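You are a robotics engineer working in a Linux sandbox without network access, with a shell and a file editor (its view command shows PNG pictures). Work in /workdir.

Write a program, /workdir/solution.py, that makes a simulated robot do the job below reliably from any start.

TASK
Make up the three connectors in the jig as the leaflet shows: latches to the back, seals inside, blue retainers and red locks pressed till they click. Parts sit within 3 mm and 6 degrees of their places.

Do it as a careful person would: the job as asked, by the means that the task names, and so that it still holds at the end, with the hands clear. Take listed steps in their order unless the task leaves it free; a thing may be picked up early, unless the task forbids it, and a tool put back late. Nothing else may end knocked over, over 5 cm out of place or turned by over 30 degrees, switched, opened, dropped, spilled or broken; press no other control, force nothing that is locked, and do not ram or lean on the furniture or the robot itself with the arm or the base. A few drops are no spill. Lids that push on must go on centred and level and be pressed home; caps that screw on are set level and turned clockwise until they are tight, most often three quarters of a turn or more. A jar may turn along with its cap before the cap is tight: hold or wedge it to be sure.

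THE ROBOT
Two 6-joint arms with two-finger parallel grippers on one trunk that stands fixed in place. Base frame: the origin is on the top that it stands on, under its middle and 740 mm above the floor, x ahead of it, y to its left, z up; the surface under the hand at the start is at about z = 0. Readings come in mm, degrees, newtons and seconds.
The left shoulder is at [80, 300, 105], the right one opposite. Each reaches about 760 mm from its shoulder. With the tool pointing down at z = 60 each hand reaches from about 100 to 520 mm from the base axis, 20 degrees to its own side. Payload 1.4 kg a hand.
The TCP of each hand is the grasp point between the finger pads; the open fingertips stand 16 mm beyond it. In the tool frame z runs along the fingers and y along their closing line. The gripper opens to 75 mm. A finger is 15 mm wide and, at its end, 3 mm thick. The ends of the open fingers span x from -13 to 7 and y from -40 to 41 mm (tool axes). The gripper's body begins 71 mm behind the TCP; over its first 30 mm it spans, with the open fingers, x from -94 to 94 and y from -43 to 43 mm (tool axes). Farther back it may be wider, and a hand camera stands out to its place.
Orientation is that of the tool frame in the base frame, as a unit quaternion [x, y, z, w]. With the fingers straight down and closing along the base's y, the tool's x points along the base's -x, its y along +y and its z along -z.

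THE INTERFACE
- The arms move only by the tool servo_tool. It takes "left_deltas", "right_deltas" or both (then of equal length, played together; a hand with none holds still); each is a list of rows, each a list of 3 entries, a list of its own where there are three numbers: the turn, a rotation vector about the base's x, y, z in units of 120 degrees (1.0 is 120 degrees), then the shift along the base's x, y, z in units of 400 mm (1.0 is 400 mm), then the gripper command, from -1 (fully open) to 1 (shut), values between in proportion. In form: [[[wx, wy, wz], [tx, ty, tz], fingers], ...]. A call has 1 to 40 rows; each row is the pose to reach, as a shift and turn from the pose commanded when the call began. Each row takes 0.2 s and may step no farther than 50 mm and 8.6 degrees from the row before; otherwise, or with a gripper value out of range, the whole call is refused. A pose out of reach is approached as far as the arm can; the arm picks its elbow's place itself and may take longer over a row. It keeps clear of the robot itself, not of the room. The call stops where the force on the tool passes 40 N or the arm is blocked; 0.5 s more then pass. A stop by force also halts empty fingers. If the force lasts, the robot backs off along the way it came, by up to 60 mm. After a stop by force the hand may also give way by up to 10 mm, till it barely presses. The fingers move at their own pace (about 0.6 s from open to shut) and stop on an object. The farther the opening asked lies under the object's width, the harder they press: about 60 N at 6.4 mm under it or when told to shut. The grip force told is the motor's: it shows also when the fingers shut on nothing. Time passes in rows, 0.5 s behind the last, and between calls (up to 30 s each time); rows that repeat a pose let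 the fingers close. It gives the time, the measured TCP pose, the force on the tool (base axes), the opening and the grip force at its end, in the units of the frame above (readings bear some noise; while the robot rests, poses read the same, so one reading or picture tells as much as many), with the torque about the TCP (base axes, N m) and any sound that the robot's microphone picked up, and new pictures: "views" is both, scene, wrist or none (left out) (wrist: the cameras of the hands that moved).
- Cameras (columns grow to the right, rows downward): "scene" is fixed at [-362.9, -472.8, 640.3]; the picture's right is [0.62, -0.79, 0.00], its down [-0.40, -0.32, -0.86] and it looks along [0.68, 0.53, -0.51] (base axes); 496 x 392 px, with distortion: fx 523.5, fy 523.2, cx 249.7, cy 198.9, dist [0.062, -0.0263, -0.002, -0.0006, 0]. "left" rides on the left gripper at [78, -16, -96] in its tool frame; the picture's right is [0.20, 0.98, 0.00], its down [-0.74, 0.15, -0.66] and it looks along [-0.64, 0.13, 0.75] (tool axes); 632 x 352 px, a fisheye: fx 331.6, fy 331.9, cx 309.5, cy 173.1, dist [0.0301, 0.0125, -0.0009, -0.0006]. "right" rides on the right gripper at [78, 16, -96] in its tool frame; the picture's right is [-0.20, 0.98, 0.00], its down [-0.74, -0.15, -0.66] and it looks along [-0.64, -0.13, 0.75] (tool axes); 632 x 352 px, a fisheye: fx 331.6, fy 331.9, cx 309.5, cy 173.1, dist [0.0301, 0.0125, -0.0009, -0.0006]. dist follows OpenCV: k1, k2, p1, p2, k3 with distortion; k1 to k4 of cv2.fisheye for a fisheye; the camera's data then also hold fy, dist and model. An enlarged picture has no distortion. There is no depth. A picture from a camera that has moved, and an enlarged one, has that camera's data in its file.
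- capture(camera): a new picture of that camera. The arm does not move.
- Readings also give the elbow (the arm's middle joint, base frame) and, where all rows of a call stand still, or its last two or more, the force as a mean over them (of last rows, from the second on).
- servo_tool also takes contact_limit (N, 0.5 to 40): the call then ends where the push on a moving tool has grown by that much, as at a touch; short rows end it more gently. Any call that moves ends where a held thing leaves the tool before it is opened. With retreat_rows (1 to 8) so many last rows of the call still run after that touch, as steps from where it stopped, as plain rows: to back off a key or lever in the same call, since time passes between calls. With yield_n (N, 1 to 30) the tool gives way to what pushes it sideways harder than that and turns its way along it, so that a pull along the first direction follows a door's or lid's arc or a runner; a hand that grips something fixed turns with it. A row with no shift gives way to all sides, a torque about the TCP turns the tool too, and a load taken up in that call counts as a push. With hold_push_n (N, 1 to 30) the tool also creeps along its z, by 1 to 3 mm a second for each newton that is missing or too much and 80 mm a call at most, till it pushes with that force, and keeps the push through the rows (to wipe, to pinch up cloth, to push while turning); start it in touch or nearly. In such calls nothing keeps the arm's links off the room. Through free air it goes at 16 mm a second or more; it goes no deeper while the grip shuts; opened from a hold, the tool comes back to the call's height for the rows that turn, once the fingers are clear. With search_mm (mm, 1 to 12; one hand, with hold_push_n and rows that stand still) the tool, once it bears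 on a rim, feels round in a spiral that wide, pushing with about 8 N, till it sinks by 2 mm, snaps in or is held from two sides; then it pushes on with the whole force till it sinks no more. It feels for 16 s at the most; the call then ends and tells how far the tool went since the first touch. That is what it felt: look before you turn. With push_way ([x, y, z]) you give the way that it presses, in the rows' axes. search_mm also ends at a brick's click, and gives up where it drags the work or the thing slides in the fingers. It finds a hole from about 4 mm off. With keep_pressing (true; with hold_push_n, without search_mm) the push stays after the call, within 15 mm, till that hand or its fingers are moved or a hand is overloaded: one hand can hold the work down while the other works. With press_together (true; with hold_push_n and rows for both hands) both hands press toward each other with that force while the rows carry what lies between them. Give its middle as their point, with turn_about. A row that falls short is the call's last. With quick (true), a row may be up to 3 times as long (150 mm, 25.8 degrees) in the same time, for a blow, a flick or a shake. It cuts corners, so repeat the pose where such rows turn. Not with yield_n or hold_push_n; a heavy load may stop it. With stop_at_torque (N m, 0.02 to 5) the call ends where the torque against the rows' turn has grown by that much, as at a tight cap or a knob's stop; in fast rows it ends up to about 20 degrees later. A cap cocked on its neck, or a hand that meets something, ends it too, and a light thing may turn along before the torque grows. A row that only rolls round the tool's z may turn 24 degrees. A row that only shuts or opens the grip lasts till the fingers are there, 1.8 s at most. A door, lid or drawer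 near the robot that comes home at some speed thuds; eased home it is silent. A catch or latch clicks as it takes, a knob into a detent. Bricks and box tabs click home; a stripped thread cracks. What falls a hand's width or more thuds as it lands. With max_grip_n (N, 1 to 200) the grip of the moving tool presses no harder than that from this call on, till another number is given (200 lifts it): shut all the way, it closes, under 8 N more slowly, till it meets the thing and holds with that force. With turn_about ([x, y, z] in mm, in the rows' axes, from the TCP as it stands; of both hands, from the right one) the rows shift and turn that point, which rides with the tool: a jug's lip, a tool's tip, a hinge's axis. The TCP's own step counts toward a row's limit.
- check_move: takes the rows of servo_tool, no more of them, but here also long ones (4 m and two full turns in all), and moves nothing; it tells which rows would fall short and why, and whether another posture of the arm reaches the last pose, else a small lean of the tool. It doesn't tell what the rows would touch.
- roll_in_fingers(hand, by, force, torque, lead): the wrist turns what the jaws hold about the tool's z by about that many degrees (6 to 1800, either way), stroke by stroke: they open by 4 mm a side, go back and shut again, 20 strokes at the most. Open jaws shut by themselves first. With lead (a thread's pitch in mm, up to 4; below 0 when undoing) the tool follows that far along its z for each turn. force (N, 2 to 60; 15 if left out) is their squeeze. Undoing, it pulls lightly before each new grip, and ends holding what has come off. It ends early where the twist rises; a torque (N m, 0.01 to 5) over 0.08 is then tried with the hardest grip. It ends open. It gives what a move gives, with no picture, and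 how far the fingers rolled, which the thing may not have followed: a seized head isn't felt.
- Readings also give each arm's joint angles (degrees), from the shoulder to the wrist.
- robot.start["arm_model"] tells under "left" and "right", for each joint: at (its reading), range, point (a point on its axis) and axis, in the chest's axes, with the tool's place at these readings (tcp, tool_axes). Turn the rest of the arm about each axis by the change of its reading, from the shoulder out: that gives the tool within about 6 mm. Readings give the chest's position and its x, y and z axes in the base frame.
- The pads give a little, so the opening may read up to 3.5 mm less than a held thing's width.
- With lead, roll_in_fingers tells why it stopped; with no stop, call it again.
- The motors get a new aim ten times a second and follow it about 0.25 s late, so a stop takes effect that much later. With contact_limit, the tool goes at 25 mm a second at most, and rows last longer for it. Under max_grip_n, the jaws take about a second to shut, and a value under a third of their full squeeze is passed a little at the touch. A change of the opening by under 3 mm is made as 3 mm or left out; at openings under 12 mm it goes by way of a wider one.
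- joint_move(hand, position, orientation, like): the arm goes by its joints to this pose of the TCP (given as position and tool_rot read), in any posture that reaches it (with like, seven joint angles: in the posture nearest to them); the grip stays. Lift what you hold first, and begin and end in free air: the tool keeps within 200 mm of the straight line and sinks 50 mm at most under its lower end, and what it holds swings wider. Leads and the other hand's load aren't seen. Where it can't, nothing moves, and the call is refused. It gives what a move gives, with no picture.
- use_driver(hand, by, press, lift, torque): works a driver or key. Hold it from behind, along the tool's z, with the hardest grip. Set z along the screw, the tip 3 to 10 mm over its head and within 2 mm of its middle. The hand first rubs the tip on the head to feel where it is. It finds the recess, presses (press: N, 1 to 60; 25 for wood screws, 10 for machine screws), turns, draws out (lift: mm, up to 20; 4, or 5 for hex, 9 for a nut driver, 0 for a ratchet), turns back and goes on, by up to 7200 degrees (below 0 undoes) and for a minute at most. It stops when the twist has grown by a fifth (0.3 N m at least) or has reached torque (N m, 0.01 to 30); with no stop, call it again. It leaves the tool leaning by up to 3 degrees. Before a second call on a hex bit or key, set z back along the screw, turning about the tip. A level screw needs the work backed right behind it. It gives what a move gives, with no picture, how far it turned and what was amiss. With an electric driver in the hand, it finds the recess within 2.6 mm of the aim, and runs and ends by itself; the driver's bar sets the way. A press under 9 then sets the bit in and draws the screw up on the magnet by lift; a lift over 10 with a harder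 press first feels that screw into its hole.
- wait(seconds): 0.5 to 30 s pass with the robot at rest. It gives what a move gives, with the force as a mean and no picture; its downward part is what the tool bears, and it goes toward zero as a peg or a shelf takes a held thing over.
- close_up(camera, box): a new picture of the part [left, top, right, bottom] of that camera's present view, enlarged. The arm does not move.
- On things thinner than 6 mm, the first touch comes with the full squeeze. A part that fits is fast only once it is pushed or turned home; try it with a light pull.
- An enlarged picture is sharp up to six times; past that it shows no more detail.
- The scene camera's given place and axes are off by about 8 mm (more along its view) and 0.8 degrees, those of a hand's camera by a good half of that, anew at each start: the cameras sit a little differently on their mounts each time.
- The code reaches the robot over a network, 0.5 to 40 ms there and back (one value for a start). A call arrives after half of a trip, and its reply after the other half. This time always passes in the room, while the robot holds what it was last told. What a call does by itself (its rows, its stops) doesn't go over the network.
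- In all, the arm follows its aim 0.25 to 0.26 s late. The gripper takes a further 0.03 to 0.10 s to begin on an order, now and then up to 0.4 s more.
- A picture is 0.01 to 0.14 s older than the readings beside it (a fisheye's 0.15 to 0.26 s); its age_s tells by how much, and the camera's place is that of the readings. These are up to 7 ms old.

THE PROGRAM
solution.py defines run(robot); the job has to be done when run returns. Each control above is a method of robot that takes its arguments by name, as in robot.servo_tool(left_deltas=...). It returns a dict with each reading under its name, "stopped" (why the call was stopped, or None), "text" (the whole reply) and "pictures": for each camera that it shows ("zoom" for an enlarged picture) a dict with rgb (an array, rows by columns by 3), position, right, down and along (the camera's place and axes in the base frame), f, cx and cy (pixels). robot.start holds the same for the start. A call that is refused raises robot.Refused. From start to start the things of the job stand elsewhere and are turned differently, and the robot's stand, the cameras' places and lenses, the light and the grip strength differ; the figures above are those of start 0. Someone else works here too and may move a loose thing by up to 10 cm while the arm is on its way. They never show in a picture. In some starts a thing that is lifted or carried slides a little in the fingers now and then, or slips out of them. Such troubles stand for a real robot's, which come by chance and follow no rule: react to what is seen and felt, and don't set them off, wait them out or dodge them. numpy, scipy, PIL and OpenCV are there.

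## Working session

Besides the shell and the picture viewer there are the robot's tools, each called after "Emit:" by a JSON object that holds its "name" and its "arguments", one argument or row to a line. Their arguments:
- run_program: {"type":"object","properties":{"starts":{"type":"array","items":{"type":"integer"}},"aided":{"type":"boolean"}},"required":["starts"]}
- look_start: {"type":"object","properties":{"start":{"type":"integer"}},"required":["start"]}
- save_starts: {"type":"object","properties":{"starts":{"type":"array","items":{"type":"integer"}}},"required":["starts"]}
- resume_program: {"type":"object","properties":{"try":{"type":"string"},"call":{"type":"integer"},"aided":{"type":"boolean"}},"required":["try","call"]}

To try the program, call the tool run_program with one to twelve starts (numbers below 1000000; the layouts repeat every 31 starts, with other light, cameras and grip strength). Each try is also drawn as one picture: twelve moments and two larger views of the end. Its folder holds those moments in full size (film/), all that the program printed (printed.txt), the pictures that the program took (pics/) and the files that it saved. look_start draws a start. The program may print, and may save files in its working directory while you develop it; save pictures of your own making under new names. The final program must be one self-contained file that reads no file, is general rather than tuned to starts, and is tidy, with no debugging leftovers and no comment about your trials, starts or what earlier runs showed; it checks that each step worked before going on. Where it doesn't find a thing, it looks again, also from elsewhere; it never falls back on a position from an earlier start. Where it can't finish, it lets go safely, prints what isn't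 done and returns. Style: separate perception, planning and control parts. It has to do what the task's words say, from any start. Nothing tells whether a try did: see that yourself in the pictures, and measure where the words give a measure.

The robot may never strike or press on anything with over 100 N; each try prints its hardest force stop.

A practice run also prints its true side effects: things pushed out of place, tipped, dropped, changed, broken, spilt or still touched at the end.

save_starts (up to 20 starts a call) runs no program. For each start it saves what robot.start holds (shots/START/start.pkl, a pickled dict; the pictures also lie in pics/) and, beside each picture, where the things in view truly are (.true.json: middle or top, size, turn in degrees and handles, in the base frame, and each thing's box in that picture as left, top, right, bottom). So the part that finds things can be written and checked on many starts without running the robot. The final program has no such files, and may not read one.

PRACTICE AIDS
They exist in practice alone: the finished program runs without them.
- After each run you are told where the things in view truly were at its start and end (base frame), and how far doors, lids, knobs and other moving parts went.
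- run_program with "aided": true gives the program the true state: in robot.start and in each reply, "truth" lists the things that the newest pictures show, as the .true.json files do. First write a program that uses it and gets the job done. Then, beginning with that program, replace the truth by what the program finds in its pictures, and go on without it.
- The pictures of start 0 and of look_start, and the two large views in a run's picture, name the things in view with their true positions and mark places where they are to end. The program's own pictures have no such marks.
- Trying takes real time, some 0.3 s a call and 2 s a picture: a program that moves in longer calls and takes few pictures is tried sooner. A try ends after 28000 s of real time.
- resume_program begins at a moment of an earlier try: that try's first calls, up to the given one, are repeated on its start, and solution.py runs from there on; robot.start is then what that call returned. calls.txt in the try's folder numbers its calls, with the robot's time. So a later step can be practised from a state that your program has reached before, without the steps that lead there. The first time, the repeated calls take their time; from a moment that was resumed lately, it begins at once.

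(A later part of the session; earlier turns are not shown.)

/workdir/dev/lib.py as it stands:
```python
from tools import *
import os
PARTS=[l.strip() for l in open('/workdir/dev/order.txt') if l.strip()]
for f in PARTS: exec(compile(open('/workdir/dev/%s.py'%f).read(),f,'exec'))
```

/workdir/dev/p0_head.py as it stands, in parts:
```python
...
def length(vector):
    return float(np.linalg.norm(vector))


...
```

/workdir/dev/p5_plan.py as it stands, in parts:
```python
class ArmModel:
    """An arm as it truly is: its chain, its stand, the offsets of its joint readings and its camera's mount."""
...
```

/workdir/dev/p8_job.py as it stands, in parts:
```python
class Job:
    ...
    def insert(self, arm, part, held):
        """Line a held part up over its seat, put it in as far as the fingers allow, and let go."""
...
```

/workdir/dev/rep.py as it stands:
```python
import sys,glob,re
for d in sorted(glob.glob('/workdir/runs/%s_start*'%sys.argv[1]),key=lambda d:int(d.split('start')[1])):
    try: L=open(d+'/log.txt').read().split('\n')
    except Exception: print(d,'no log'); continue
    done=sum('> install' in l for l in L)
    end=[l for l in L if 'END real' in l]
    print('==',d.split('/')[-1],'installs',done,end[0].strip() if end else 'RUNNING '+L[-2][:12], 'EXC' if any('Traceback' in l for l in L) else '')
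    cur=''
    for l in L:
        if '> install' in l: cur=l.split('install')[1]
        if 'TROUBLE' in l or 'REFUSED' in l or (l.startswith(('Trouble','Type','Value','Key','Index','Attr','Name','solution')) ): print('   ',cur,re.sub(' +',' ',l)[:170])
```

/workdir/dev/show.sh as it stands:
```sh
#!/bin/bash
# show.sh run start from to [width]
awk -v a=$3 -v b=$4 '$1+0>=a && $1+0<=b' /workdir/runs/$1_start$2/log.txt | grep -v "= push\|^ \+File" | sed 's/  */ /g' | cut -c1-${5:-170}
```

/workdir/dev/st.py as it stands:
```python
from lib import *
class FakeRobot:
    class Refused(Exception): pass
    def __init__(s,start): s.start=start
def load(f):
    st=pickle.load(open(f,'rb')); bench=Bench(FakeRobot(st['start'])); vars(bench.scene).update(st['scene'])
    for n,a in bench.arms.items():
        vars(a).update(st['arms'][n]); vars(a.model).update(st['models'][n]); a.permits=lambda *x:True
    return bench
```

Emit:
{"name": "run_program", "arguments": {
  "starts": [13,19,18,42,36,39],
  "aided": true
}}

```text
start 13: the program ran to its end; ended at 974 s after 692 calls; force stops 0; side effects: none; picture: runs/033_start13/film.png
truly, at the start (base frame, mm): small connector housing middle [167.0, 486.0, 18.0], turned -167.0 degrees; small wire seal middle [345.0, 164.0, 5.0], turned 105.0 degrees; medium connector housing middle [328.0, 210.0, 18.0], turned 178.0 degrees; medium wire seal middle [124.0, 100.0, 5.0], turned -75.0 degrees; large connector housing middle [372.0, 389.0, 18.0], turned -115.0 degrees; large wire seal middle [205.0, 393.0, 5.0], turned -174.0 degrees; small retainer middle [241.0, -119.0, 7.0], turned -128.0 degrees; small latch lock middle [216.0, -35.0, 5.0], turned -25.0 degrees; medium retainer middle [302.0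, -90.0, 7.0], turned -154.0 degrees; medium latch lock middle [388.0, 186.0, 5.0], turned 138.0 degrees; large retainer middle [178.0, 219.0, 7.0], turned 130.0 degrees; large latch lock middle [195.0, 108.0, 5.0], turned 96.0 degrees; brake hub middle [308.0, -375.0, 9.0], turned -180.0 degrees; leaflet middle [555.0, 191.0, 133.0], turned -87.0 degrees; yellow wire reel middle [315.0, -458.0, 23.0], turned 180.0 degrees; blue wire reel middle [226.0, -375.0, 23.0], turned -180.0 degrees
truly, at the end (base frame, mm): small connector housing middle [282.0, 230.0, 31.0], turned -90.0 degrees; small wire seal middle [274.0, 230.0, 38.0], turned 90.0 degrees; medium connector housing middle [282.0, 155.0, 31.0], turned -90.0 degrees; medium wire seal middle [275.0, 156.0, 38.0], turned -90.0 degrees; large connector housing middle [282.0, 70.0, 31.0], turned -90.0 degrees; small retainer middle [275.0, 230.0, 50.0], turned -90.0 degrees; small latch lock middle [293.0, 230.0, 50.0], turned 90.0 degrees; medium retainer middle [275.0, 155.0, 50.0], turned -90.0 degrees; medium latch lock middle [293.0, 155.0, 50.0], turned 90.0 degrees; large retainer middle [275.0, 70.0, 50.0], turned 90.0 degrees; large latch lock middle [293.0, 70.0, 50.0], turned 90.0 degrees; blue wire reel middle [226.0, -375.0, 23.0], turned -180.0 degrees; white wire reel middle [226.0, -464.0, 23.0], turned -180.0 degrees; brake hub middle [308.0, -375.0, 9.0], turned -180.0 degrees; yellow wire reel middle [315.0, -458.0, 23.0], turned 180.0 degrees; brake hub middle [371.0, -512.0, 9.0], turned -180.0 degrees
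All three connectors are made up.

start 19: the program ran to its end; ended at 899 s after 669 calls; force stops 0; side effects: none; picture: runs/033_start19/film.png
truly, at the start (base frame, mm): small connector housing middle [138.0, 419.0, 18.0], turned 146.0 degrees; small wire seal middle [317.0, 439.0, 5.0], turned -91.0 degrees; medium connector housing middle [388.0, 301.0, 18.0], turned 177.0 degrees; medium wire seal middle [261.0, 536.0, 5.0], turned -103.0 degrees; large connector housing middle [199.0, 279.0, 18.0], turned 166.0 degrees; large wire seal middle [378.0, 511.0, 5.0], turned 160.0 degrees; small retainer middle [327.0, 130.0, 7.0], turned -162.0 degrees; small latch lock middle [79.0, 135.0, 5.0], turned 123.0 degrees; medium retainer middle [127.0, 18.0, 7.0], turned -17.0 degrees; medium latch lock middle [245.0, 424.0, 5.0], turned -18.0 degrees; large retainer middle [144.0, 191.0, 7.0], turned -76.0 degrees; large latch lock middle [348.0, 9.0, 5.0], turned -131.0 degrees; yellow wire reel middle [315.0, -358.0, 23.0], turned 180.0 degrees; brake hub middle [308.0, -275.0, 9.0], turned -180.0 degrees; brake hub middle [371.0, -412.0, 9.0], turned -180.0 degrees; blue wire reel middle [226.0, -275.0, 23.0], turned -180.0 degrees
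truly, at the end (base frame, mm): small connector housing middle [282.0, 330.0, 31.0], turned -90.0 degrees; medium connector housing middle [282.0, 255.0, 31.0], turned -90.0 degrees; large connector housing middle [282.0, 170.0, 31.0], turned -90.0 degrees; small retainer middle [275.0, 330.0, 50.0], turned -89.0 degrees; small latch lock middle [293.0, 330.0, 50.0], turned 90.0 degrees; medium retainer middle [275.0, 255.0, 50.0], turned 90.0 degrees; medium latch lock middle [293.0, 255.0, 50.0], turned 89.0 degrees; large retainer middle [275.0, 170.0, 50.0], turned -90.0 degrees; large latch lock middle [293.0, 170.0, 50.0], turned 90.0 degrees; white wire reel middle [226.0, -364.0, 23.0], turned -180.0 degrees; blue wire reel middle [226.0, -275.0, 23.0], turned -180.0 degrees; yellow wire reel middle [315.0, -358.0, 23.0], turned 180.0 degrees; brake hub middle [308.0, -275.0, 9.0], turned -180.0 degrees; brake hub middle [371.0, -412.0, 9.0], turned -180.0 degrees; brake hub middle [371.0, -485.0, 9.0], turned -180.0 degrees; wire guide middle [368.0, -558.0, 30.0], turned -90.0 degrees
All three connectors are made up.

start 18: the program ran to its end; ended at 1076 s after 1062 calls; force stops 0; side effects: none; picture: runs/033_start18/film.png
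truly, at the start (base frame, mm): small connector housing middle [414.0, 391.0, 18.0], turned 163.0 degrees; small wire seal middle [95.0, 447.0, 5.0], turned 19.0 degrees; medium connector housing middle [163.0, 389.0, 18.0], turned 46.0 degrees; medium wire seal middle [384.0, -11.0, 5.0], turned 174.0 degrees; large connector housing middle [331.0, 427.0, 18.0], turned 38.0 degrees; large wire seal middle [144.0, 235.0, 5.0], turned 32.0 degrees; small retainer middle [311.0, 57.0, 7.0], turned 29.0 degrees; small latch lock middle [220.0, 92.0, 5.0], turned -81.0 degrees; medium retainer middle [291.0, -43.0, 7.0], turned 23.0 degrees; medium latch lock middle [65.0, 119.0, 5.0], turned -67.0 degrees; large retainer middle [354.0, 299.0, 7.0], turned -57.0 degrees; large latch lock middle [154.0, 108.0, 5.0], turned -102.0 degrees; yellow wire reel middle [315.0, -358.0, 23.0], turned 180.0 degrees; brake hub middle [308.0, -275.0, 9.0], turned -180.0 degrees; brake hub middle [371.0, -412.0, 9.0], turned -180.0 degrees; leaflet middle [568.0, 288.0, 133.0], turned -90.0 degrees
truly, at the end (base frame, mm): small connector housing middle [282.0, 330.0, 31.0], turned -90.0 degrees; small wire seal middle [275.0, 330.0, 38.0], turned -89.0 degrees; medium connector housing middle [282.0, 255.0, 31.0], turned -90.0 degrees; medium wire seal middle [275.0, 256.0, 38.0], turned -90.0 degrees; large connector housing middle [282.0, 170.0, 31.0], turned -90.0 degrees; large wire seal middle [275.0, 171.0, 38.0], turned 90.0 degrees; small retainer middle [275.0, 330.0, 50.0], turned 90.0 degrees; small latch lock middle [293.0, 330.0, 50.0], turned 90.0 degrees; medium retainer middle [275.0, 255.0, 50.0], turned 90.0 degrees; medium latch lock middle [293.0, 255.0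, 50.0], turned 90.0 degrees; large retainer middle [275.0, 170.0, 50.0], turned -90.0 degrees; large latch lock middle [293.0, 170.0, 50.0], turned 91.0 degrees; white wire reel middle [226.0, -364.0, 23.0], turned -180.0 degrees; blue wire reel middle [226.0, -275.0, 23.0], turned -180.0 degrees; yellow wire reel middle [315.0, -358.0, 23.0], turned 180.0 degrees; brake hub middle [308.0, -275.0, 9.0], turned -180.0 degrees
All three connectors are made up.

start 42: the program ran to its end; ended at 1067 s after 806 calls; force stops 0; side effects: none; picture: runs/033_start42/film.png
truly, at the start (base frame, mm): small wire seal middle [372.0, 307.0, 5.0], turned 70.0 degrees; medium connector housing middle [257.0, 394.0, 18.0], turned -58.0 degrees; medium wire seal middle [221.0, 201.0, 5.0], turned 94.0 degrees; large connector housing middle [338.0, 242.0, 18.0], turned -53.0 degrees; large wire seal middle [409.0, 239.0, 5.0], turned -177.0 degrees; small retainer middle [348.0, -116.0, 7.0], turned -89.0 degrees; small latch lock middle [325.0, 162.0, 5.0], turned 142.0 degrees; medium retainer middle [124.0, 205.0, 7.0], turned 54.0 degrees; medium latch lock middle [102.0, 123.0, 5.0], turned 72.0 degrees; large retainer middle [131.0, -51.0, 7.0], turned 82.0 degrees; large latch lock middle [409.0, 154.0, 5.0], turned 157.0 degrees; brake hub middle [308.0, -325.0, 9.0], turned -180.0 degrees; yellow wire reel middle [315.0, -408.0, 23.0], turned 180.0 degrees; blue wire reel middle [226.0, -325.0, 23.0], turned -180.0 degrees; brake hub middle [371.0, -462.0, 9.0], turned -180.0 degrees; leaflet middle [561.0, 139.0, 133.0], turned -85.0 degrees
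truly, at the end (base frame, mm): small connector housing middle [282.0, 280.0, 31.0], turned -90.0 degrees; small wire seal middle [275.0, 280.0, 38.0], turned 90.0 degrees; medium connector housing middle [282.0, 205.0, 31.0], turned -90.0 degrees; medium wire seal middle [275.0, 206.0, 38.0], turned 90.0 degrees; large connector housing middle [282.0, 120.0, 31.0], turned -90.0 degrees; large wire seal middle [276.0, 120.0, 38.0], turned 90.0 degrees; small retainer middle [275.0, 280.0, 50.0], turned -90.0 degrees; small latch lock middle [293.0, 280.0, 50.0], turned 89.0 degrees; medium retainer middle [275.0, 205.0, 50.0], turned 91.0 degrees; medium latch lock middle [293.0, 205.0, 50.0], turned 91.0 degrees; large retainer middle [275.0, 120.0, 50.0], turned 91.0 degrees; large latch lock middle [293.0, 120.0, 50.0], turned 90.0 degrees; white wire reel middle [226.0, -414.0, 23.0], turned -180.0 degrees; blue wire reel middle [226.0, -325.0, 23.0], turned -180.0 degrees; yellow wire reel middle [315.0, -408.0, 23.0], turned 180.0 degrees; brake hub middle [308.0, -325.0, 9.0], turned -180.0 degrees
All three connectors are made up.

start 36: the program ran to its end; ended at 1610 s after 1988 calls; force stops 0; side effects: none; picture: runs/033_start36/film.png
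truly, at the start (base frame, mm): small connector housing middle [353.0, 304.0, 18.0], turned -38.0 degrees; small wire seal middle [238.0, 306.0, 5.0], turned -28.0 degrees; medium connector housing middle [271.0, 450.0, 18.0], turned 48.0 degrees; medium wire seal middle [378.0, -60.0, 5.0], turned -9.0 degrees; large connector housing middle [162.0, 155.0, 18.0], turned 169.0 degrees; large wire seal middle [139.0, 311.0, 5.0], turned -112.0 degrees; small retainer middle [200.0, -176.0, 7.0], turned 37.0 degrees; small latch lock middle [113.0, 240.0, 5.0], turned -93.0 degrees; medium retainer middle [279.0, -130.0, 7.0], turned -164.0 degrees; medium latch lock middle [209.0, 32.0, 5.0], turned -140.0 degrees; large retainer middle [373.0, 145.0, 7.0], turned 3.0 degrees; large latch lock middle [384.0, -19.0, 5.0], turned 26.0 degrees; brake hub middle [308.0, -375.0, 9.0], turned -180.0 degrees; yellow wire reel middle [315.0, -458.0, 23.0], turned 180.0 degrees; blue wire reel middle [226.0, -375.0, 23.0], turned -180.0 degrees; leaflet middle [557.0, 137.0, 133.0], turned -95.0 degrees
truly, at the end (base frame, mm): small connector housing middle [282.0, 230.0, 31.0], turned -90.0 degrees; medium connector housing middle [282.0, 155.0, 31.0], turned -90.0 degrees; large connector housing middle [282.0, 70.0, 31.0], turned -90.0 degrees; small retainer middle [275.0, 230.0, 50.0], turned 90.0 degrees; small latch lock middle [113.0, 240.0, 5.0], turned -93.0 degrees; medium retainer middle [275.0, 155.0, 50.0], turned 90.0 degrees; medium latch lock middle [293.0, 155.0, 50.0], turned 90.0 degrees; large retainer middle [275.0, 70.0, 50.0], turned 90.0 degrees; large latch lock middle [293.0, 70.0, 50.0], turned 90.0 degrees; blue wire reel middle [226.0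, -375.0, 23.0], turned -180.0 degrees; white wire reel middle [226.0, -464.0, 23.0], turned -180.0 degrees; brake hub middle [308.0, -375.0, 9.0], turned -180.0 degrees; yellow wire reel middle [315.0, -458.0, 23.0], turned 180.0 degrees; brake hub middle [371.0, -512.0, 9.0], turned -180.0 degrees; brake hub middle [371.0, -585.0, 9.0], turned -180.0 degrees; wire guide middle [368.0, -658.0, 30.0], turned -90.0 degrees
Stopped: the small lock could not be fitted: the left arm was stopped: out of reach.
Not fitted: small lock.

start 39: the program ran to its end; ended at 1558 s after 1337 calls; force stops 0; side effects: none; picture: runs/033_start39/film.png
truly, at the start (base frame, mm): small connector housing middle [161.0, 245.0, 18.0], turned -66.0 degrees; small wire seal middle [157.0, 125.0, 5.0], turned 78.0 degrees; large connector housing middle [358.0, 319.0, 18.0], turned 56.0 degrees; large wire seal middle [351.0, 452.0, 5.0], turned 148.0 degrees; small retainer middle [381.0, -171.0, 7.0], turned 67.0 degrees; small latch lock middle [329.0, 160.0, 5.0], turned 85.0 degrees; medium retainer middle [159.0, 2.0, 7.0], turned -170.0 degrees; medium latch lock middle [245.0, 297.0, 5.0], turned -139.0 degrees; large retainer middle [126.0, 185.0, 7.0], turned -137.0 degrees; large latch lock middle [349.0, 234.0, 5.0], turned -126.0 degrees; brake hub middle [308.0, -375.0, 9.0], turned -180.0 degrees; yellow wire reel middle [315.0, -458.0, 23.0], turned 180.0 degrees; blue wire reel middle [226.0, -375.0, 23.0], turned -180.0 degrees; leaflet middle [556.0, 139.0, 133.0], turned -86.0 degrees; brake hub middle [371.0, -512.0, 9.0], turned -180.0 degrees; white wire reel middle [226.0, -464.0, 23.0], turned -180.0 degrees
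truly, at the end (base frame, mm): small connector housing middle [282.0, 230.0, 31.0], turned -90.0 degrees; small retainer middle [275.0, 230.0, 50.0], turned 90.0 degrees; small latch lock middle [293.0, 230.0, 50.0], turned 89.0 degrees; medium retainer middle [275.0, 155.0, 50.0], turned -89.0 degrees; blue wire reel middle [226.0, -375.0, 23.0], turned -180.0 degrees; white wire reel middle [226.0, -464.0, 23.0], turned -180.0 degrees; brake hub middle [308.0, -375.0, 9.0], turned -180.0 degrees; yellow wire reel middle [315.0, -458.0, 23.0], turned 180.0 degrees; brake hub middle [371.0, -512.0, 9.0], turned -180.0 degrees; brake hub middle [371.0, -585.0, 9.0], turned -180.0 degrees; wire guide middle [368.0, -658.0, 30.0], turned -90.0 degrees; wire guide middle [368.0, -710.0, 30.0], turned -90.0 degrees; wire guide middle [368.0, -762.0, 30.0], turned -90.0 degrees; leaflet middle [556.0, 139.0, 133.0], turned -86.0 degrees; leaflet middle [542.0, -650.0, 133.0], turned -90.0 degrees
All three connectors are made up.
```

```bash
cd /workdir; python dev/rep.py 033 | cut -c1-130; grep "truth" runs/033_start39/log.txt | sed 's/  */ /g' | tail -42 | cut -c1-110 | grep -v " 4[0-9].0\], [-0-9.]*, [0-9]*) (" 
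```

```text
== 033_start13 installs 12 692  973.7  END real 1336 cpu 84 pics 160 rss 681 
     (housing, 1)  145 167.2 # TROUBLE the medium housing is no longer where it was
     (seal, 1)  347 442.2 # TROUBLE the medium seal sits too deep between the fingers
== 033_start18 installs 12 1062 1075.8  END real 1495 cpu 91 pics 164 rss 612 
     (housing, 0)  163 202.8 # TROUBLE the small housing is no longer where it was
     (seal, 2)  258 268.6 # TROUBLE the left arm was stopped: out of reach
     (seal, 2)  326 282.6 # TROUBLE the left arm was stopped: out of reach
     (seal, 0)  783 665.6 # TROUBLE the small seal sits too deep between the fingers
== 033_start19 installs 12 669  898.6  END real 1179 cpu 71 pics 147 rss 552 
== 033_start36 installs 12 1988 1609.7  END real 2247 cpu 233 pics 214 rss 560 
     (seal, 1)  454 619.3 # TROUBLE the medium seal sits too deep between the fingers
     (retainer, 0)  663 881.8 # TROUBLE the small retainer is no longer where it was
     (lock, 0)  862 1101.2 # TROUBLE the left arm was stopped: out of reach
     (lock, 0)  909 1122.5 # TROUBLE the left arm was stopped: out of reach
     (lock, 0)  910 1123.2 # TROUBLE in recover the left arm was stopped: out of reach
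     (lock, 0)  954 1145.0 # TROUBLE the left arm was stopped: out of reach
     (lock, 0)  955 1145.7 # TROUBLE in recover the left arm was stopped: out of reach
     (lock, 0)  998 1166.6 # TROUBLE the left arm was stopped: out of reach
     (lock, 0)  999 1167.3 # TROUBLE in recover the left arm was stopped: out of reach
     (lock, 0) 1041 1186.4 # TROUBLE the left arm was stopped: out of reach
     (lock, 0) 1042 1187.2 # TROUBLE in recover the left arm was stopped: out of reach
     (lock, 0) 1086 1209.0 # TROUBLE the left arm was stopped: out of reach
     (lock, 0) 1087 1209.8 # TROUBLE in recover the left arm was stopped: out of reach
     (lock, 0) 1131 1232.5 # TROUBLE the left arm was stopped: out of reach
     (lock, 0) 1182 1255.5 # TROUBLE the left arm was stopped: out of reach
     (lock, 0) 1229 1270.0 # TROUBLE the left arm was stopped: out of reach
     (lock, 0) 1278 1283.0 # TROUBLE the left arm was stopped: out of reach
     (lock, 0) 1325 1296.8 # TROUBLE the left arm was stopped: out of reach
     (lock, 0) 1376 1319.8 # TROUBLE the left arm was stopped: out of reach
     (lock, 0) 1377 1320.5 # TROUBLE in recover the left arm was stopped: out of reach
     (lock, 0) 1426 1343.1 # TROUBLE the left arm was stopped: out of reach
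     (lock, 0) 1427 1343.9 # TROUBLE in recover the left arm was stopped: out of reach
     (lock, 0) 1477 1366.3 # TROUBLE the left arm was stopped: out of reach
     (lock, 0) 1478 1367.0 # TROUBLE in recover the left arm was stopped: out of reach
     (lock, 0) 1528 1389.8 # TROUBLE the left arm was stopped: out of reach
     (lock, 0) 1578 1412.7 # TROUBLE the left arm was stopped: out of reach
     (lock, 0) 1628 1435.8 # TROUBLE the left arm was stopped: out of reach
     (lock, 0) 1629 1436.5 # TROUBLE in recover the left arm was stopped: out of reach
     (lock, 0) 1679 1459.5 # TROUBLE the left arm was stopped: out of reach
     (lock, 0) 1680 1460.2 # TROUBLE in recover the left arm was stopped: out of reach
     (lock, 0) 1730 1483.7 # TROUBLE the left arm was stopped: out of reach
     (lock, 0) 1781 1506.9 # TROUBLE the left arm was stopped: out of reach
     (lock, 0) 1782 1507.6 # TROUBLE in recover the left arm was stopped: out of reach
     (lock, 0) 1833 1530.4 # TROUBLE the left arm was stopped: out of reach
     (lock, 0) 1834 1531.2 # TROUBLE in recover the left arm was stopped: out of reach
     (lock, 0) 1882 1554.1 # TROUBLE the left arm was stopped: out of reach
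     (lock, 0) 1932 1577.2 # TROUBLE the left arm was stopped: out of reach
     (lock, 0) 1982 1600.4 # TROUBLE the left arm was stopped: out of reach
     (lock, 0) 1983 1601.1 # TROUBLE in recover the left arm was stopped: out of reach
== 033_start39 installs 12 1337 1557.7  END real 2218 cpu 369 pics 359 rss 559 
     (retainer, 0)  551 650.2 # TROUBLE there is no way to fetch the small retainer
     (retainer, 0)  639 745.9 # TROUBLE there is no way to fetch the small retainer
     (retainer, 0)  726 850.2 # TROUBLE the small retainer is no longer where it was
     (retainer, 0)  815 927.0 # TROUBLE the small retainer is no longer where it was
     (retainer, 0)  903 993.6 # TROUBLE there is no way to fetch the small retainer
     (retainer, 0)  993 1094.3 # TROUBLE the small retainer is no longer where it was
== 033_start42 installs 12 806 1066.7  END real 1409 cpu 97 pics 183 rss 602 
     (seal, 1)  459 588.9 # TROUBLE the medium seal sits too deep between the fingers
 183 198.2 truth ([356.0, 319.0, 56.0], 56.0, 0) 
 196 220.4 truth ([282.0, 70.0, 31.0], -90.0, 0) 
 212 243.6 truth ([143.0, 493.0, 58.0], 60.0, 0) 
 226 266.9 truth ([282.0, 155.0, 31.0], -90.0, 0) 
 255 281.6 truth ([161.0, 246.0, 59.0], -66.0, 0) 
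 274 304.2 truth ([266.0, 374.0, 57.0], -5.0, 0) 
 286 322.8 truth ([282.0, 230.0, 31.0], -90.0, 0) 
 307 353.1 truth ([276.0, 70.0, 38.0], 90.0, 0) ([282.0, 70.0, 31.0], -90.0, 0)
 387 413.0 truth ([275.0, 70.0, 50.0], -89.0, 0) ([282.0, 70.0, 31.0], -90.0, 0)
 446 504.8 truth ([293.0, 70.0, 51.0], 90.0, 0) ([282.0, 70.0, 31.0], -90.0, 0)
 458 524.0 truth ([293.0, 70.0, 50.0], 90.0, 0) ([282.0, 70.0, 31.0], -90.0, 0)
 491 572.7 truth ([275.0, 154.0, 38.0], 90.0, 0) ([282.0, 155.0, 31.0], -90.0, 0)
 516 602.8 truth ([275.0, 229.0, 38.0], 90.0, 0) ([282.0, 230.0, 31.0], -91.0, 0)
 548 650.2 truth ([275.0, 155.0, 50.0], -89.0, 0) ([282.0, 155.0, 31.0], -90.0, 0)
1213 1383.3 truth ([275.0, 230.0, 50.0], 91.0, 0) ([282.0, 230.0, 31.0], -90.0, 0)
1263 1452.5 truth ([293.0, 155.0, 51.0], 89.0, 0) ([282.0, 155.0, 31.0], -90.0, 0)
1275 1469.9 truth ([293.0, 155.0, 50.0], 90.0, 0) ([282.0, 155.0, 31.0], -90.0, 0)
1321 1532.5 truth ([293.0, 231.0, 51.0], 89.0, 0) ([282.0, 230.0, 31.0], -90.0, 0)
1335 1554.7 truth ([293.0, 230.0, 50.0], 89.0, 0) ([282.0, 230.0, 31.0], -90.0, 0)
```

```bash
cd /workdir; dev/show.sh 033 36 815 1000 260 | grep -v "> survey\|> choose\|< choose\|< come_over\|< locate\|> fetch" | head -60; grep "# plan" runs/033_start36/log.txt | tail -24 | sed 's/  */ /g' | cut -c1-150
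```

```text
 815 1082.6 # press 10 [ 0.86 -0.02 1.09]
 816 1083.7 ! servo_tool None ['heard: snap'] ['heard']
 816 1083.7 # press 14 [ 2.03 0.2 -0.06]
 818 1087.4 = lift P [293.3 154.9 101.5] F [1.7, 0.0, -0.6] w 0.0 0.0
 819 1089.1 = set_fingers P [292.9 154.8 102.1] F [0.62, -0.22, -1.71] w 50.4 0.1
 819 1089.1 > gap_to_seat left (lock, 1)
 819 1089.1 > measure_gap left (lock, 1)
 820 1089.1 ov217 track capped1 Fit(0.86/162 <[274. 154.5 13.2] yaw-90.0 z[ 0. -0. 1.]>)
 820 1089.1 # gap 0.95 44.16
 820 1089.1 < measure_gap -0.64
 820 1089.1 < gap_to_seat -0.64
 820 1089.1 truth ([293.0, 155.0, 50.0], 90.0, 0) ([282.0, 155.0, 31.0], -90.0, 0)
 820 1089.1 < make_fast True
 820 1089.1 STATE 820
 820 1089.1 > install (lock, 0)
 857 1089.1 # plan None (left, [[ 0.16 0.98 0.06]
 857 1089.1 > drag left (lock, 0) [[ 0.16 0.98 0.06]
 857 1089.1 > come_over left (lock, 0) <[143.9 231.9 25.1] yaw80.0 z[ 0.06 0.34 -0.94]> 74.00
 858 1096.1 = set_fingers P [293.1 154.8 102.5] F [0.26, 0.22, -1.59] w 74.5 0.1
 861 1100.3 ov218 track lock0 Fit(0.98/57 <[126.5 238.4 5.8] yaw-93.2 z[-1. 0.06 -0. ]>)
 862 1101.2 ! servo_tool None ["left hand out of reach, approached as far as the arm can: row 1 (row 1: the arm would meet the robot's body; short by 5.0 mm and 1.0 degrees)"] ['left hand out of reach, approached as far as the arm can']
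 862 1101.2 # TROUBLE the left arm was stopped: out of reach
 862 1101.2 > recover
 862 1101.2 > clear_hand left 0
 863 1102.7 = lift P [144.5 238.3 69.6] F [-0.3, 0.4, -1.8] w 74.5 0.0
 864 1104.2 = set_fingers P [144.6 238. 69.7] F [0.07, 0.47, -2.35] w 50.4 0.1
 900 1104.2 # plan None (left, [[-0.14 0.98 -0.1 ]
 900 1104.2 > drag left (lock, 0) [[-0.14 0.98 -0.1 ]
 900 1104.2 > come_over left (lock, 0) <[144.7 240.4 25.3] yaw100.0 z[-0.1 0.56 -0.82]> 74.00
 901 1110.6 = set_fingers P [144.4 237.3 70.2] F [0.59, 1.46, -1.8] w 74.5 0.0
 905 1113.3 ov219 track lock0 Fit(0.97/22 <[126.1 238.7 5.7] yaw-93.0 z[-1. 0.05 -0. ]>)
 909 1122.5 ! servo_tool None ["left hand out of reach, approached as far as the arm can: row 7 (row 7: the arm would meet the robot's body; short by 3.0 mm and 1.0 degrees)"] ['left hand out of reach, approached as far as the arm can']
 909 1122.5 # TROUBLE the left arm was stopped: out of reach
 909 1122.5 > recover
 909 1122.5 > clear_hand left 0
 910 1123.2 ! servo_tool None ["left hand out of reach, approached as far as the arm can: row 1 (row 1: the arm would meet the robot's body; short by 10.0 mm and 2.0 degrees)"] ['left hand out of reach, approached as far as the arm can']
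 910 1123.2 # TROUBLE in recover the left arm was stopped: out of reach
 910 1123.2 > clear_hand left 0.30
 911 1124.8 = lift P [144.7 240.3 48.6] F [-1.1, 0.1, -1.5] w 74.5 0.1
 912 1126.5 = set_fingers P [144.9 239.6 48.7] F [-1.02, -0.07, -2.06] w 50.4 0.0
 944 1126.5 # plan None (left, [[-0.14 0.98 -0.1 ]
 944 1126.5 > drag left (lock, 0) [[-0.14 0.98 -0.1 ]
 944 1126.5 > come_over left (lock, 0) <[144.3 240.6 25.2] yaw100.0 z[-0.1 0.56 -0.82]> 74.00
 945 1132.5 = set_fingers P [145.3 239.3 49. ] F [0.19, -1.39, -1.78] w 74.5 0.2
 949 1134.6 ov220 track lock0 Fit(0.98/34 <[126.1 239. 5.6] yaw-93.4 z[-1. 0.06 -0. ]>)
 953 1144.2 = settle [1.85 1.29 3.07] [ 0.35 0.44 -0.25] P [144.8 249.7 27.6] F [4.3, 0.1, 5.1] w 74.2 0.0
 954 1145.0 ! servo_tool None ["left hand out of reach, approached as far as the arm can: row 1 (row 1: the arm would meet the robot's body; short by 3.0 mm and 0.0 degrees)"] ['left hand out of reach, approached as far as the arm can']
 954 1145.0 # TROUBLE the left arm was stopped: out of reach
 954 1145.0 > recover
 954 1145.0 > clear_hand left 0
 955 1145.7 ! servo_tool None ["left hand out of reach, approached as far as the arm can: row 1 (row 1: the arm would meet the robot's body; short by 4.0 mm and 1.0 degrees)"] ['left hand out of reach, approached as far as the arm can']
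 955 1145.7 # TROUBLE in recover the left arm was stopped: out of reach
 955 1145.7 > clear_hand left 0.30
 956 1147.2 = lift P [144.7 239.4 48.6] F [-0.1, -0.5, -2.1] w 74.5 0.0
 957 1148.7 = set_fingers P [144.4 239.2 48.6] F [-0.2, 0.31, -1.7] w 50.4 0.0
 989 1148.7 # plan None (left, [[-0.14 0.98 -0.1 ]
 989 1148.7 > drag left (lock, 0) [[-0.14 0.98 -0.1 ]
 989 1148.7 > come_over left (lock, 0) <[144.3 241. 25.1] yaw100.0 z[-0.1 0.56 -0.82]> 74.00
 990 1155.5 = set_fingers P [144.4 239. 48.8] F [-0.56, 0.19, -1.6] w 74.5 0.2
 994 1157.5 ov221 track lock0 Fit(0.98/31 <[126.2 238.9 5.5] yaw-93.4 z[-1. 0.06 -0. ]>)
 857 1089.1 # plan None (left, [[ 0.16 0.98 0.06]
 900 1104.2 # plan None (left, [[-0.14 0.98 -0.1 ]
 944 1126.5 # plan None (left, [[-0.14 0.98 -0.1 ]
 989 1148.7 # plan None (left, [[-0.14 0.98 -0.1 ]
1033 1170.4 # plan None (left, [[-0.14 0.98 -0.1 ]
1076 1190.2 # plan None (left, [[-0.14 0.98 -0.1 ]
1121 1212.8 # plan None (left, [[-0.14 0.98 -0.1 ]
1172 1235.5 # plan None (left, [[-0.14 0.98 -0.1 ]
1223 1258.5 # plan None (left, [[ 0.14 0.98 0.1 ]
1272 1273.1 # plan None (left, [[ 0.14 0.98 0.1 ]
1319 1285.8 # plan None (left, [[ 0.14 0.98 0.1 ]
1366 1299.8 # plan None (left, [[-0.14 0.98 -0.1 ]
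1416 1323.6 # plan None (left, [[-0.14 0.98 -0.1 ]
1467 1346.9 # plan None (left, [[-0.14 0.98 -0.1 ]
1518 1370.1 # plan None (left, [[-0.14 0.98 -0.1 ]
1568 1392.8 # plan None (left, [[-0.14 0.98 -0.1 ]
1618 1415.8 # plan None (left, [[-0.14 0.98 -0.1 ]
1669 1439.6 # plan None (left, [[-0.14 0.98 -0.1 ]
1720 1463.3 # plan None (left, [[-0.14 0.98 -0.1 ]
1771 1486.8 # plan None (left, [[-0.14 0.98 -0.1 ]
1823 1510.7 # plan None (left, [[-0.14 0.98 -0.1 ]
1872 1534.2 # plan None (left, [[-0.14 0.98 -0.1 ]
1922 1557.2 # plan None (left, [[-0.14 0.98 -0.1 ]
1972 1580.3 # plan None (left, [[-0.14 0.98 -0.1 ]
```

```bash
cd /workdir; dev/show.sh 033 39 548 1200 190 | grep "plan\|TROUBLE\|retainer0 Fit(\(0.[89]\|1\)\|locate\|in_hand" | head -50; grep "retainer0" runs/033_start39/log.txt | head -8 | sed 's/  */ /g'
```

```text
 551 650.2 ov152 identify retainer0 Fit(1.00/13 <[272.9 144.7 0. ] yaw90.0 z[ 0. -0. 1.]>)
 551 650.2 ov153 identify retainer0 Fit(1.00/21 <[275.3 149.1 38.9] yaw90.9 z[ 0. -0. 1.]>)
 551 650.2 ov154 identify retainer0 Fit(0.94/4 <[297.3 145.4 3.6] yaw178.2 z[-0.18 0.17 0.97]>)
 551 650.2 ov155 identify retainer0 Fit(0.88/59 <[273.3 149.3 43.9] yaw91.0 z[ 0.01 -0.01 1. ]>)
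 551 650.2 # plan None None
 551 650.2 # TROUBLE there is no way to fetch the small retainer
 554 670.1 ov157 identify retainer0 Fit(1.00/14 <[283.8 49.6 27.4] yaw90.9 z[ 0. -0. 1.]>)
 554 670.1 ov158 identify retainer0 Fit(1.00/6 <[285.7 30.3 7.6] yaw-12.0 z[0.4 0.4 0.83]>)
 554 670.1 ov159 identify retainer0 Fit(1.00/13 <[280.2 51.5 31.6] yaw86.2 z[0.18 0.12 0.98]>)
 556 670.1 ov165 identify retainer0 Fit(1.00/17 <[277.8 151.1 37. ] yaw90.9 z[0. 0. 1.]>)
 556 670.1 ov167 identify retainer0 Fit(1.00/8 <[274.6 156.4 40.3] yaw86.8 z[0.18 0.13 0.98]>)
 639 745.9 ov188 identify retainer0 Fit(0.97/25 <[360.7 111.6 -0.4] yaw179.5 z[0.02 0. 1. ]>)
 639 745.9 ov190 identify retainer0 Fit(0.95/27 <[356.7 111. -1.1] yaw177.8 z[0.23 0.01 0.97]>)
 639 745.9 # plan None None
 639 745.9 # TROUBLE there is no way to fetch the small retainer
 722 816.5 ov203 identify retainer0 Fit(0.96/21 <[361.5 112. -0.4] yaw-0.1 z[0.02 0. 1. ]>)
 722 816.5 ov205 identify retainer0 Fit(0.97/27 <[361.8 112.8 11.6] yaw70.0 z[-1. -0.02 -0. ]>)
 722 816.5 # plan None (left, [[-0.94 -0.34 0. ]
 726 850.2 # TROUBLE the small retainer is no longer where it was
 810 909.0 ov221 identify retainer0 Fit(0.86/6 <[273.8 148.5 25.1] yaw0.1 z[-0.22 0. 0.98]>)
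 811 909.0 ov222 identify retainer0 Fit(0.94/15 <[359.8 112.3 0.3] yaw0.4 z[0. 0. 1.]>)
 811 909.0 ov223 identify retainer0 Fit(0.91/30 <[360.8 111.5 -0.4] yaw-1.6 z[0.01 0.03 1. ]>)
 811 909.0 # plan (left, <[361. 111.6 22.6] yaw88.4 z[-0.01 -0.03 -1. ]>, 39.10, None) None
 815 927.0 # TROUBLE the small retainer is no longer where it was
 903 993.6 ov256 identify retainer0 Fit(0.95/16 <[359.1 111.9 0.3] yaw-0.5 z[0. 0. 1.]>)
 903 993.6 ov257 identify retainer0 Fit(0.97/28 <[357.4 111.3 -2.3] yaw178.0 z[0.23 0.01 0.97]>)
 903 993.6 # plan None None
 903 993.6 # TROUBLE there is no way to fetch the small retainer
 985 1068.2 ov266 identify retainer0 Fit(0.94/16 <[359.1 112.1 0.3] yaw-0.1 z[0. 0. 1.]>)
 985 1068.2 ov268 identify retainer0 Fit(0.93/28 <[361. 111.4 -0.9] yaw178.5 z[-0. 0.03 1. ]>)
 985 1068.2 # plan (left, <[361. 112.5 22.1] yaw-91.5 z[ 0. -0.03 -1. ]>, 39.10, None) None
 989 1087.5 < locate <[358.3 116.6 2.6] yaw179.7 z[-0.01 -0.04 1. ]> ([381.0, -171.0, 7.0], 67.0, 0) hand z [ 0.01 -0.03 -1. ]
 993 1094.3 # TROUBLE the small retainer is no longer where it was
1079 1158.5 ov289 identify retainer0 Fit(0.94/15 <[359.6 112.1 0.2] yaw-0.1 z[0. 0. 1.]>)
1079 1158.5 ov291 identify retainer0 Fit(0.92/19 <[357.1 111.2 1.3] yaw179.0 z[0.02 0.05 1. ]>)
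1134 1238.2 ov331 identify retainer0 Fit(0.99/90 <[ 380. -170.3 -0.5] yaw66.7 z[0. 0.01 1. ]>)
1134 1238.2 # plan (left, <[ 375.9 -168.4 21.6] yaw156.9 z[ 0.5 -0.22 -0.84]>, 39.10, <[293.2 375. 0. ] yaw66.7 z[0. 0. 1.]>) (left, [[ 0.94 0.32 0.12]
1138 1257.8 ov332 track retainer0 Fit(0.98/68 <[ 377.6 -172.5 2.4] yaw66.7 z[0. 0.02 1. ]>)
1138 1257.8 < locate <[ 377.6 -172.5 2.4] yaw66.7 z[0. 0.02 1. ]> ([381.0, -171.0, 7.0], 67.0, 0) hand z [ 0.11 -0.33 -0.94]
1153 1285.3 ov333 identify retainer0 Fit(0.98/80 <[ 369.9 -149.6 1.8] yaw66.9 z[0.02 0.01 1. ]>)
1153 1285.3 # plan (left, <[ 366.2 -147.5 24. ] yaw157.6 z[ 0.48 -0.22 -0.85]>, 39.10, <[293.2 375. 0. ] yaw66.9 z[0. 0. 1.]>) None
1158 1293.6 ov334 track retainer0 Fit(0.98/68 <[ 372.8 -147.7 1.9] yaw67.2 z[0. 0.02 1. ]>)
1158 1293.6 < locate <[ 372.8 -147.7 1.9] yaw67.2 z[0. 0.02 1. ]> ([373.0, -147.0, 7.0], 67.0, 0) hand z [ 0.48 -0.22 -0.85]
1163 1302.8 ov335 track retainer0 Fit(0.93/127 <[ 370.1 -149.5 1.5] yaw67.1 z[0.02 0. 1. ]>)
1163 1302.8 < locate <[ 370.1 -149.5 1.5] yaw67.1 z[0.02 0. 1. ]> ([373.0, -147.0, 7.0], 67.0, 0) hand z [ 0.5 -0.22 -0.84]
1170 1316.2 ov336 track retainer0 Fit(0.90/102 <[ 369.8 -149.9 1.5] yaw66.8 z[0.02 0.01 1. ]>)
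1170 1316.2 < locate <[ 369.8 -149.9 1.5] yaw66.8 z[0.02 0.01 1. ]> ([373.0, -147.0, 7.0], 67.0, 0) hand z [ 0.49 -0.21 -0.85]
1177 1329.7 ov337 track retainer0 Fit(0.88/125 <[ 369.8 -149.8 1.2] yaw67.1 z[0.02 0. 1. ]>)
1177 1329.7 < locate <[ 369.8 -149.8 1.2] yaw67.1 z[0.02 0. 1. ]> ([373.0, -147.0, 7.0], 67.0, 0) hand z [ 0.48 -0.22 -0.85]
1180 1334.4 ov338 track retainer0 Fit(0.94/89 <[ 7.2 -0. 19.8] yaw89.8 z[-0.54 0. -0.84]>)
 550 650.2 ov148 identify retainer0 Fit(0.00/0 <[287.9 70.5 14.1] yaw90.0 z[0. 0. 1.]>)
 550 650.2 ov149 identify retainer0 Fit(0.10/20 <[277.2 81.5 27.2] yaw90.3 z[0. 0. 1.]>)
 550 650.2 ov150 identify retainer0 Fit(0.00/0 <[285.8 72.3 15.7] yaw0.0 z[ 0.26 -0. 0.97]>)
 550 650.2 ov151 identify retainer0 Fit(0.11/19 <[276.2 81.4 27. ] yaw-90.0 z[0. 0. 1.]>)
 551 650.2 ov152 identify retainer0 Fit(1.00/13 <[272.9 144.7 0. ] yaw90.0 z[ 0. -0. 1.]>)
 551 650.2 ov153 identify retainer0 Fit(1.00/21 <[275.3 149.1 38.9] yaw90.9 z[ 0. -0. 1.]>)
 551 650.2 ov154 identify retainer0 Fit(0.94/4 <[297.3 145.4 3.6] yaw178.2 z[-0.18 0.17 0.97]>)
 551 650.2 ov155 identify retainer0 Fit(0.88/59 <[273.3 149.3 43.9] yaw91.0 z[ 0.01 -0.01 1. ]>)
```

```bash
cd /workdir; dev/show.sh 028 5 902 1060 200 | grep "plan\|TROUBLE\|drag\|truth" ; cat dev/t8.py | head -30; cat > /tmp/t.py <<'E'
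import sys; sys.path.insert(0,'/workdir/dev')
from st import *
import json,glob
out=[]
for s in range(20):
    st=pickle.load(open(f'/workdir/shots/{s}/start.pkl','rb'))
    base=ArmModel(st,'left').base
    T={}
    for f in glob.glob(f'/workdir/shots/{s}/pics/*.true.json'):
        d=json.load(open(f))
        for t in (d if isinstance(d,list) else d.get('things',d.get('truth'))):
            if any(k in t['name'] for k in('housing','seal','retainer','lock')): T[t['name']]=t
    L=sorted((round(length((np.array(t['centre'])-base)[:2])),n,t['centre'][:2],t.get('yaw')) for n,t in T.items())
    print(s,base.round(),len(T),L[:2],L[-1][:3])
E
python /tmp/t.py
```

```text
 946 1100.3 # plan None (right, [[-0.94 -0.32 -0.12]
1001 1179.2 > drag right (lock, 0) [[-0.94 -0.32 -0.12]
from st import *
def truth(s):
    T={}
    for f in glob.glob('/workdir/shots/%d/pics/*.true.json'%s):
        d=json.load(open(f)); d=d if isinstance(d,list) else d.get('things',d)
        for t in d: T[t['name']]=t
    return T
if __name__=='__main__':
  for s in (2,6,7):
    b=load(sorted(glob.glob('/workdir/runs/019_start%d/state_*.pkl'%s))[0]); a=b.arms['left']; views=[]
    for f in sorted(glob.glob('/workdir/runs/019_start%d/pics/*_left.png'%s))[1:8]:
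        v=View(loadpic(f),gains=a.gains); j=a.chain.solve(v.frame@inverse(a.model.given_mount),folded(0))
        v.frame=a.model.camera(j); v.blockers=[(fingers_shape(75),a.model.hand(j),0.8)]; views.append(v)
    print(s,[w.round().tolist() for w in find_walls(views,b.scene.jig,b.scene.bases)],len(b.scene.spots))
  # tumble coverage
  b=load(sorted(glob.glob('/workdir/runs/019_start0/state_*.pkl'))[3]); a=b.arms['left']; rng=np.random.default_rng(1)
  b.scene.fixed=Scene(b.scene.bases).fixed
  for kind in SHAPES:
    part=(kind,1); b.scene.seated.discard(part); keep=b.scene.parts[part]
    for ax,an in ((X,0),(X,90),(X,-90),(X,180),(Y,90)):
        out=[];t=time.time()
        for i in range(4):
            sp=free_spots(b.scene,b.access(a,part)); sp=[x for x in sp if length(x-a.model.base)<400]
            b.scene.parts[part]=resting(shape_of(part),turn(Z,rng.uniform(0,360))@turn(ax,an),sp[rng.integers(len(sp))])
            p=plan_fetch(b.scene,part,{'left':b.access(a,part)},Counter())
            out.append(None if p is None else 'direct' if p[3] is None else '%s/%.0f'%(upward(p[3]).astype(int),np.degrees(np.arccos(p[3][2,:3]@upward(p[3])-1e-9))))
        print(kind,ax,an,out,'%.0fs'%(time.time()-t))
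    b.scene.parts[part]=keep
0 [ 60. 300.  64.] 12 [(124, 'medium connector housing', [162.0, 229.0], 140.0), (187, 'large wire seal', [243.0, 340.0], 104.0)] (543, 'large latch lock', [362.0, -151.0])
1 [ 60. 300.  64.] 12 [(135, 'medium connector housing', [89.0, 168.0], -143.0), (169, 'small retainer', [182.0, 183.0], -37.0)] (399, 'medium latch lock', [291.0, -25.0])
2 [ 60. 300.  64.] 12 [(121, 'large latch lock', [34.0, 182.0], -87.0), (159, 'large connector housing', [206.0, 238.0], 56.0)] (531, 'small retainer', [361.0, -137.0])
3 [ 60. 300.  64.] 12 [(122, 'medium wire seal', [157.0, 226.0], 62.0), (209, 'medium connector housing', [194.0, 140.0], 117.0)] (602, 'large latch lock', [495.0, -116.0])
4 [ 60. 300.  64.] 12 [(170, 'medium latch lock', [230.0, 292.0], -58.0), (173, 'large connector housing', [183.0, 421.0], 15.0)] (531, 'medium retainer', [247.0, -197.0])
5 [ 60. 300.  64.] 12 [(80, 'large wire seal', [139.0, 311.0], -112.0), (80, 'small latch lock', [113.0, 240.0], -93.0)] (496, 'small retainer', [200.0, -176.0])
6 [ 60. 300.  64.] 11 [(156, 'small connector housing', [70.0, 144.0], 177.0), (172, 'small latch lock', [168.0, 166.0], 39.0)] (422, 'large wire seal', [464.0, 179.0])
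7 [ 60. 300.  64.] 10 [(135, 'small wire seal', [195.0, 293.0], -45.0), (156, 'medium latch lock', [210.0, 342.0], -157.0)] (434, 'medium wire seal', [288.0, 669.0])
8 [ 60. 300.  64.] 11 [(115, 'small connector housing', [161.0, 245.0], -66.0), (133, 'large retainer', [126.0, 185.0], -137.0)] (570, 'small retainer', [381.0, -171.0])
9 [ 60. 300.  64.] 12 [(104, 'large wire seal', [155.0, 258.0], 84.0), (167, 'small wire seal', [205.0, 217.0], -177.0)] (457, 'large retainer', [323.0, -74.0])
10 [ 60. 300.  64.] 12 [(136, 'large wire seal', [178.0, 368.0], 150.0), (155, 'small connector housing', [140.0, 167.0], 76.0)] (329, 'medium connector housing', [387.0, 264.0])
11 [ 60. 300.  64.] 11 [(114, 'medium retainer', [124.0, 205.0], 54.0), (182, 'medium latch lock', [102.0, 123.0], 72.0)] (506, 'small retainer', [348.0, -116.0])
12 [ 60. 300.  64.] 12 [(113, 'medium retainer', [126.0, 392.0], -165.0), (137, 'small latch lock', [179.0, 368.0], -30.0)] (526, 'medium connector housing', [483.0, 612.0])
13 [ 60. 300.  64.] 12 [(143, 'large retainer', [178.0, 219.0], 130.0), (172, 'large wire seal', [205.0, 393.0], -174.0)] (459, 'medium retainer', [302.0, -90.0])
14 [ 60. 300.  64.] 12 [(113, 'small retainer', [124.0, 207.0], -171.0), (166, 'medium wire seal', [225.0, 321.0], 166.0)] (538, 'medium latch lock', [310.0, -177.0])
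15 [ 60. 300.  64.] 12 [(138, 'large wire seal', [197.0, 286.0], 91.0), (203, 'large connector housing', [253.0, 363.0], 34.0)] (514, 'small retainer', [268.0, -170.0])
16 [ 60. 300.  64.] 12 [(103, 'large connector housing', [160.0, 327.0], -149.0), (118, 'small retainer', [131.0, 206.0], -2.0)] (513, 'small connector housing', [478.0, 597.0])
17 [ 60. 300.  64.] 11 [(125, 'large connector housing', [183.0, 323.0], 17.0), (164, 'small retainer', [182.0, 191.0], 37.0)] (534, 'medium retainer', [243.0, -201.0])
18 [ 60. 300.  64.] 12 [(106, 'large wire seal', [144.0, 235.0], 32.0), (136, 'medium connector housing', [163.0, 389.0], 46.0)] (449, 'medium wire seal', [384.0, -11.0])
19 [ 60. 300.  64.] 12 [(138, 'large retainer', [144.0, 191.0], -76.0), (141, 'large connector housing', [199.0, 279.0], 166.0)] (409, 'large latch lock', [348.0, 9.0])
```

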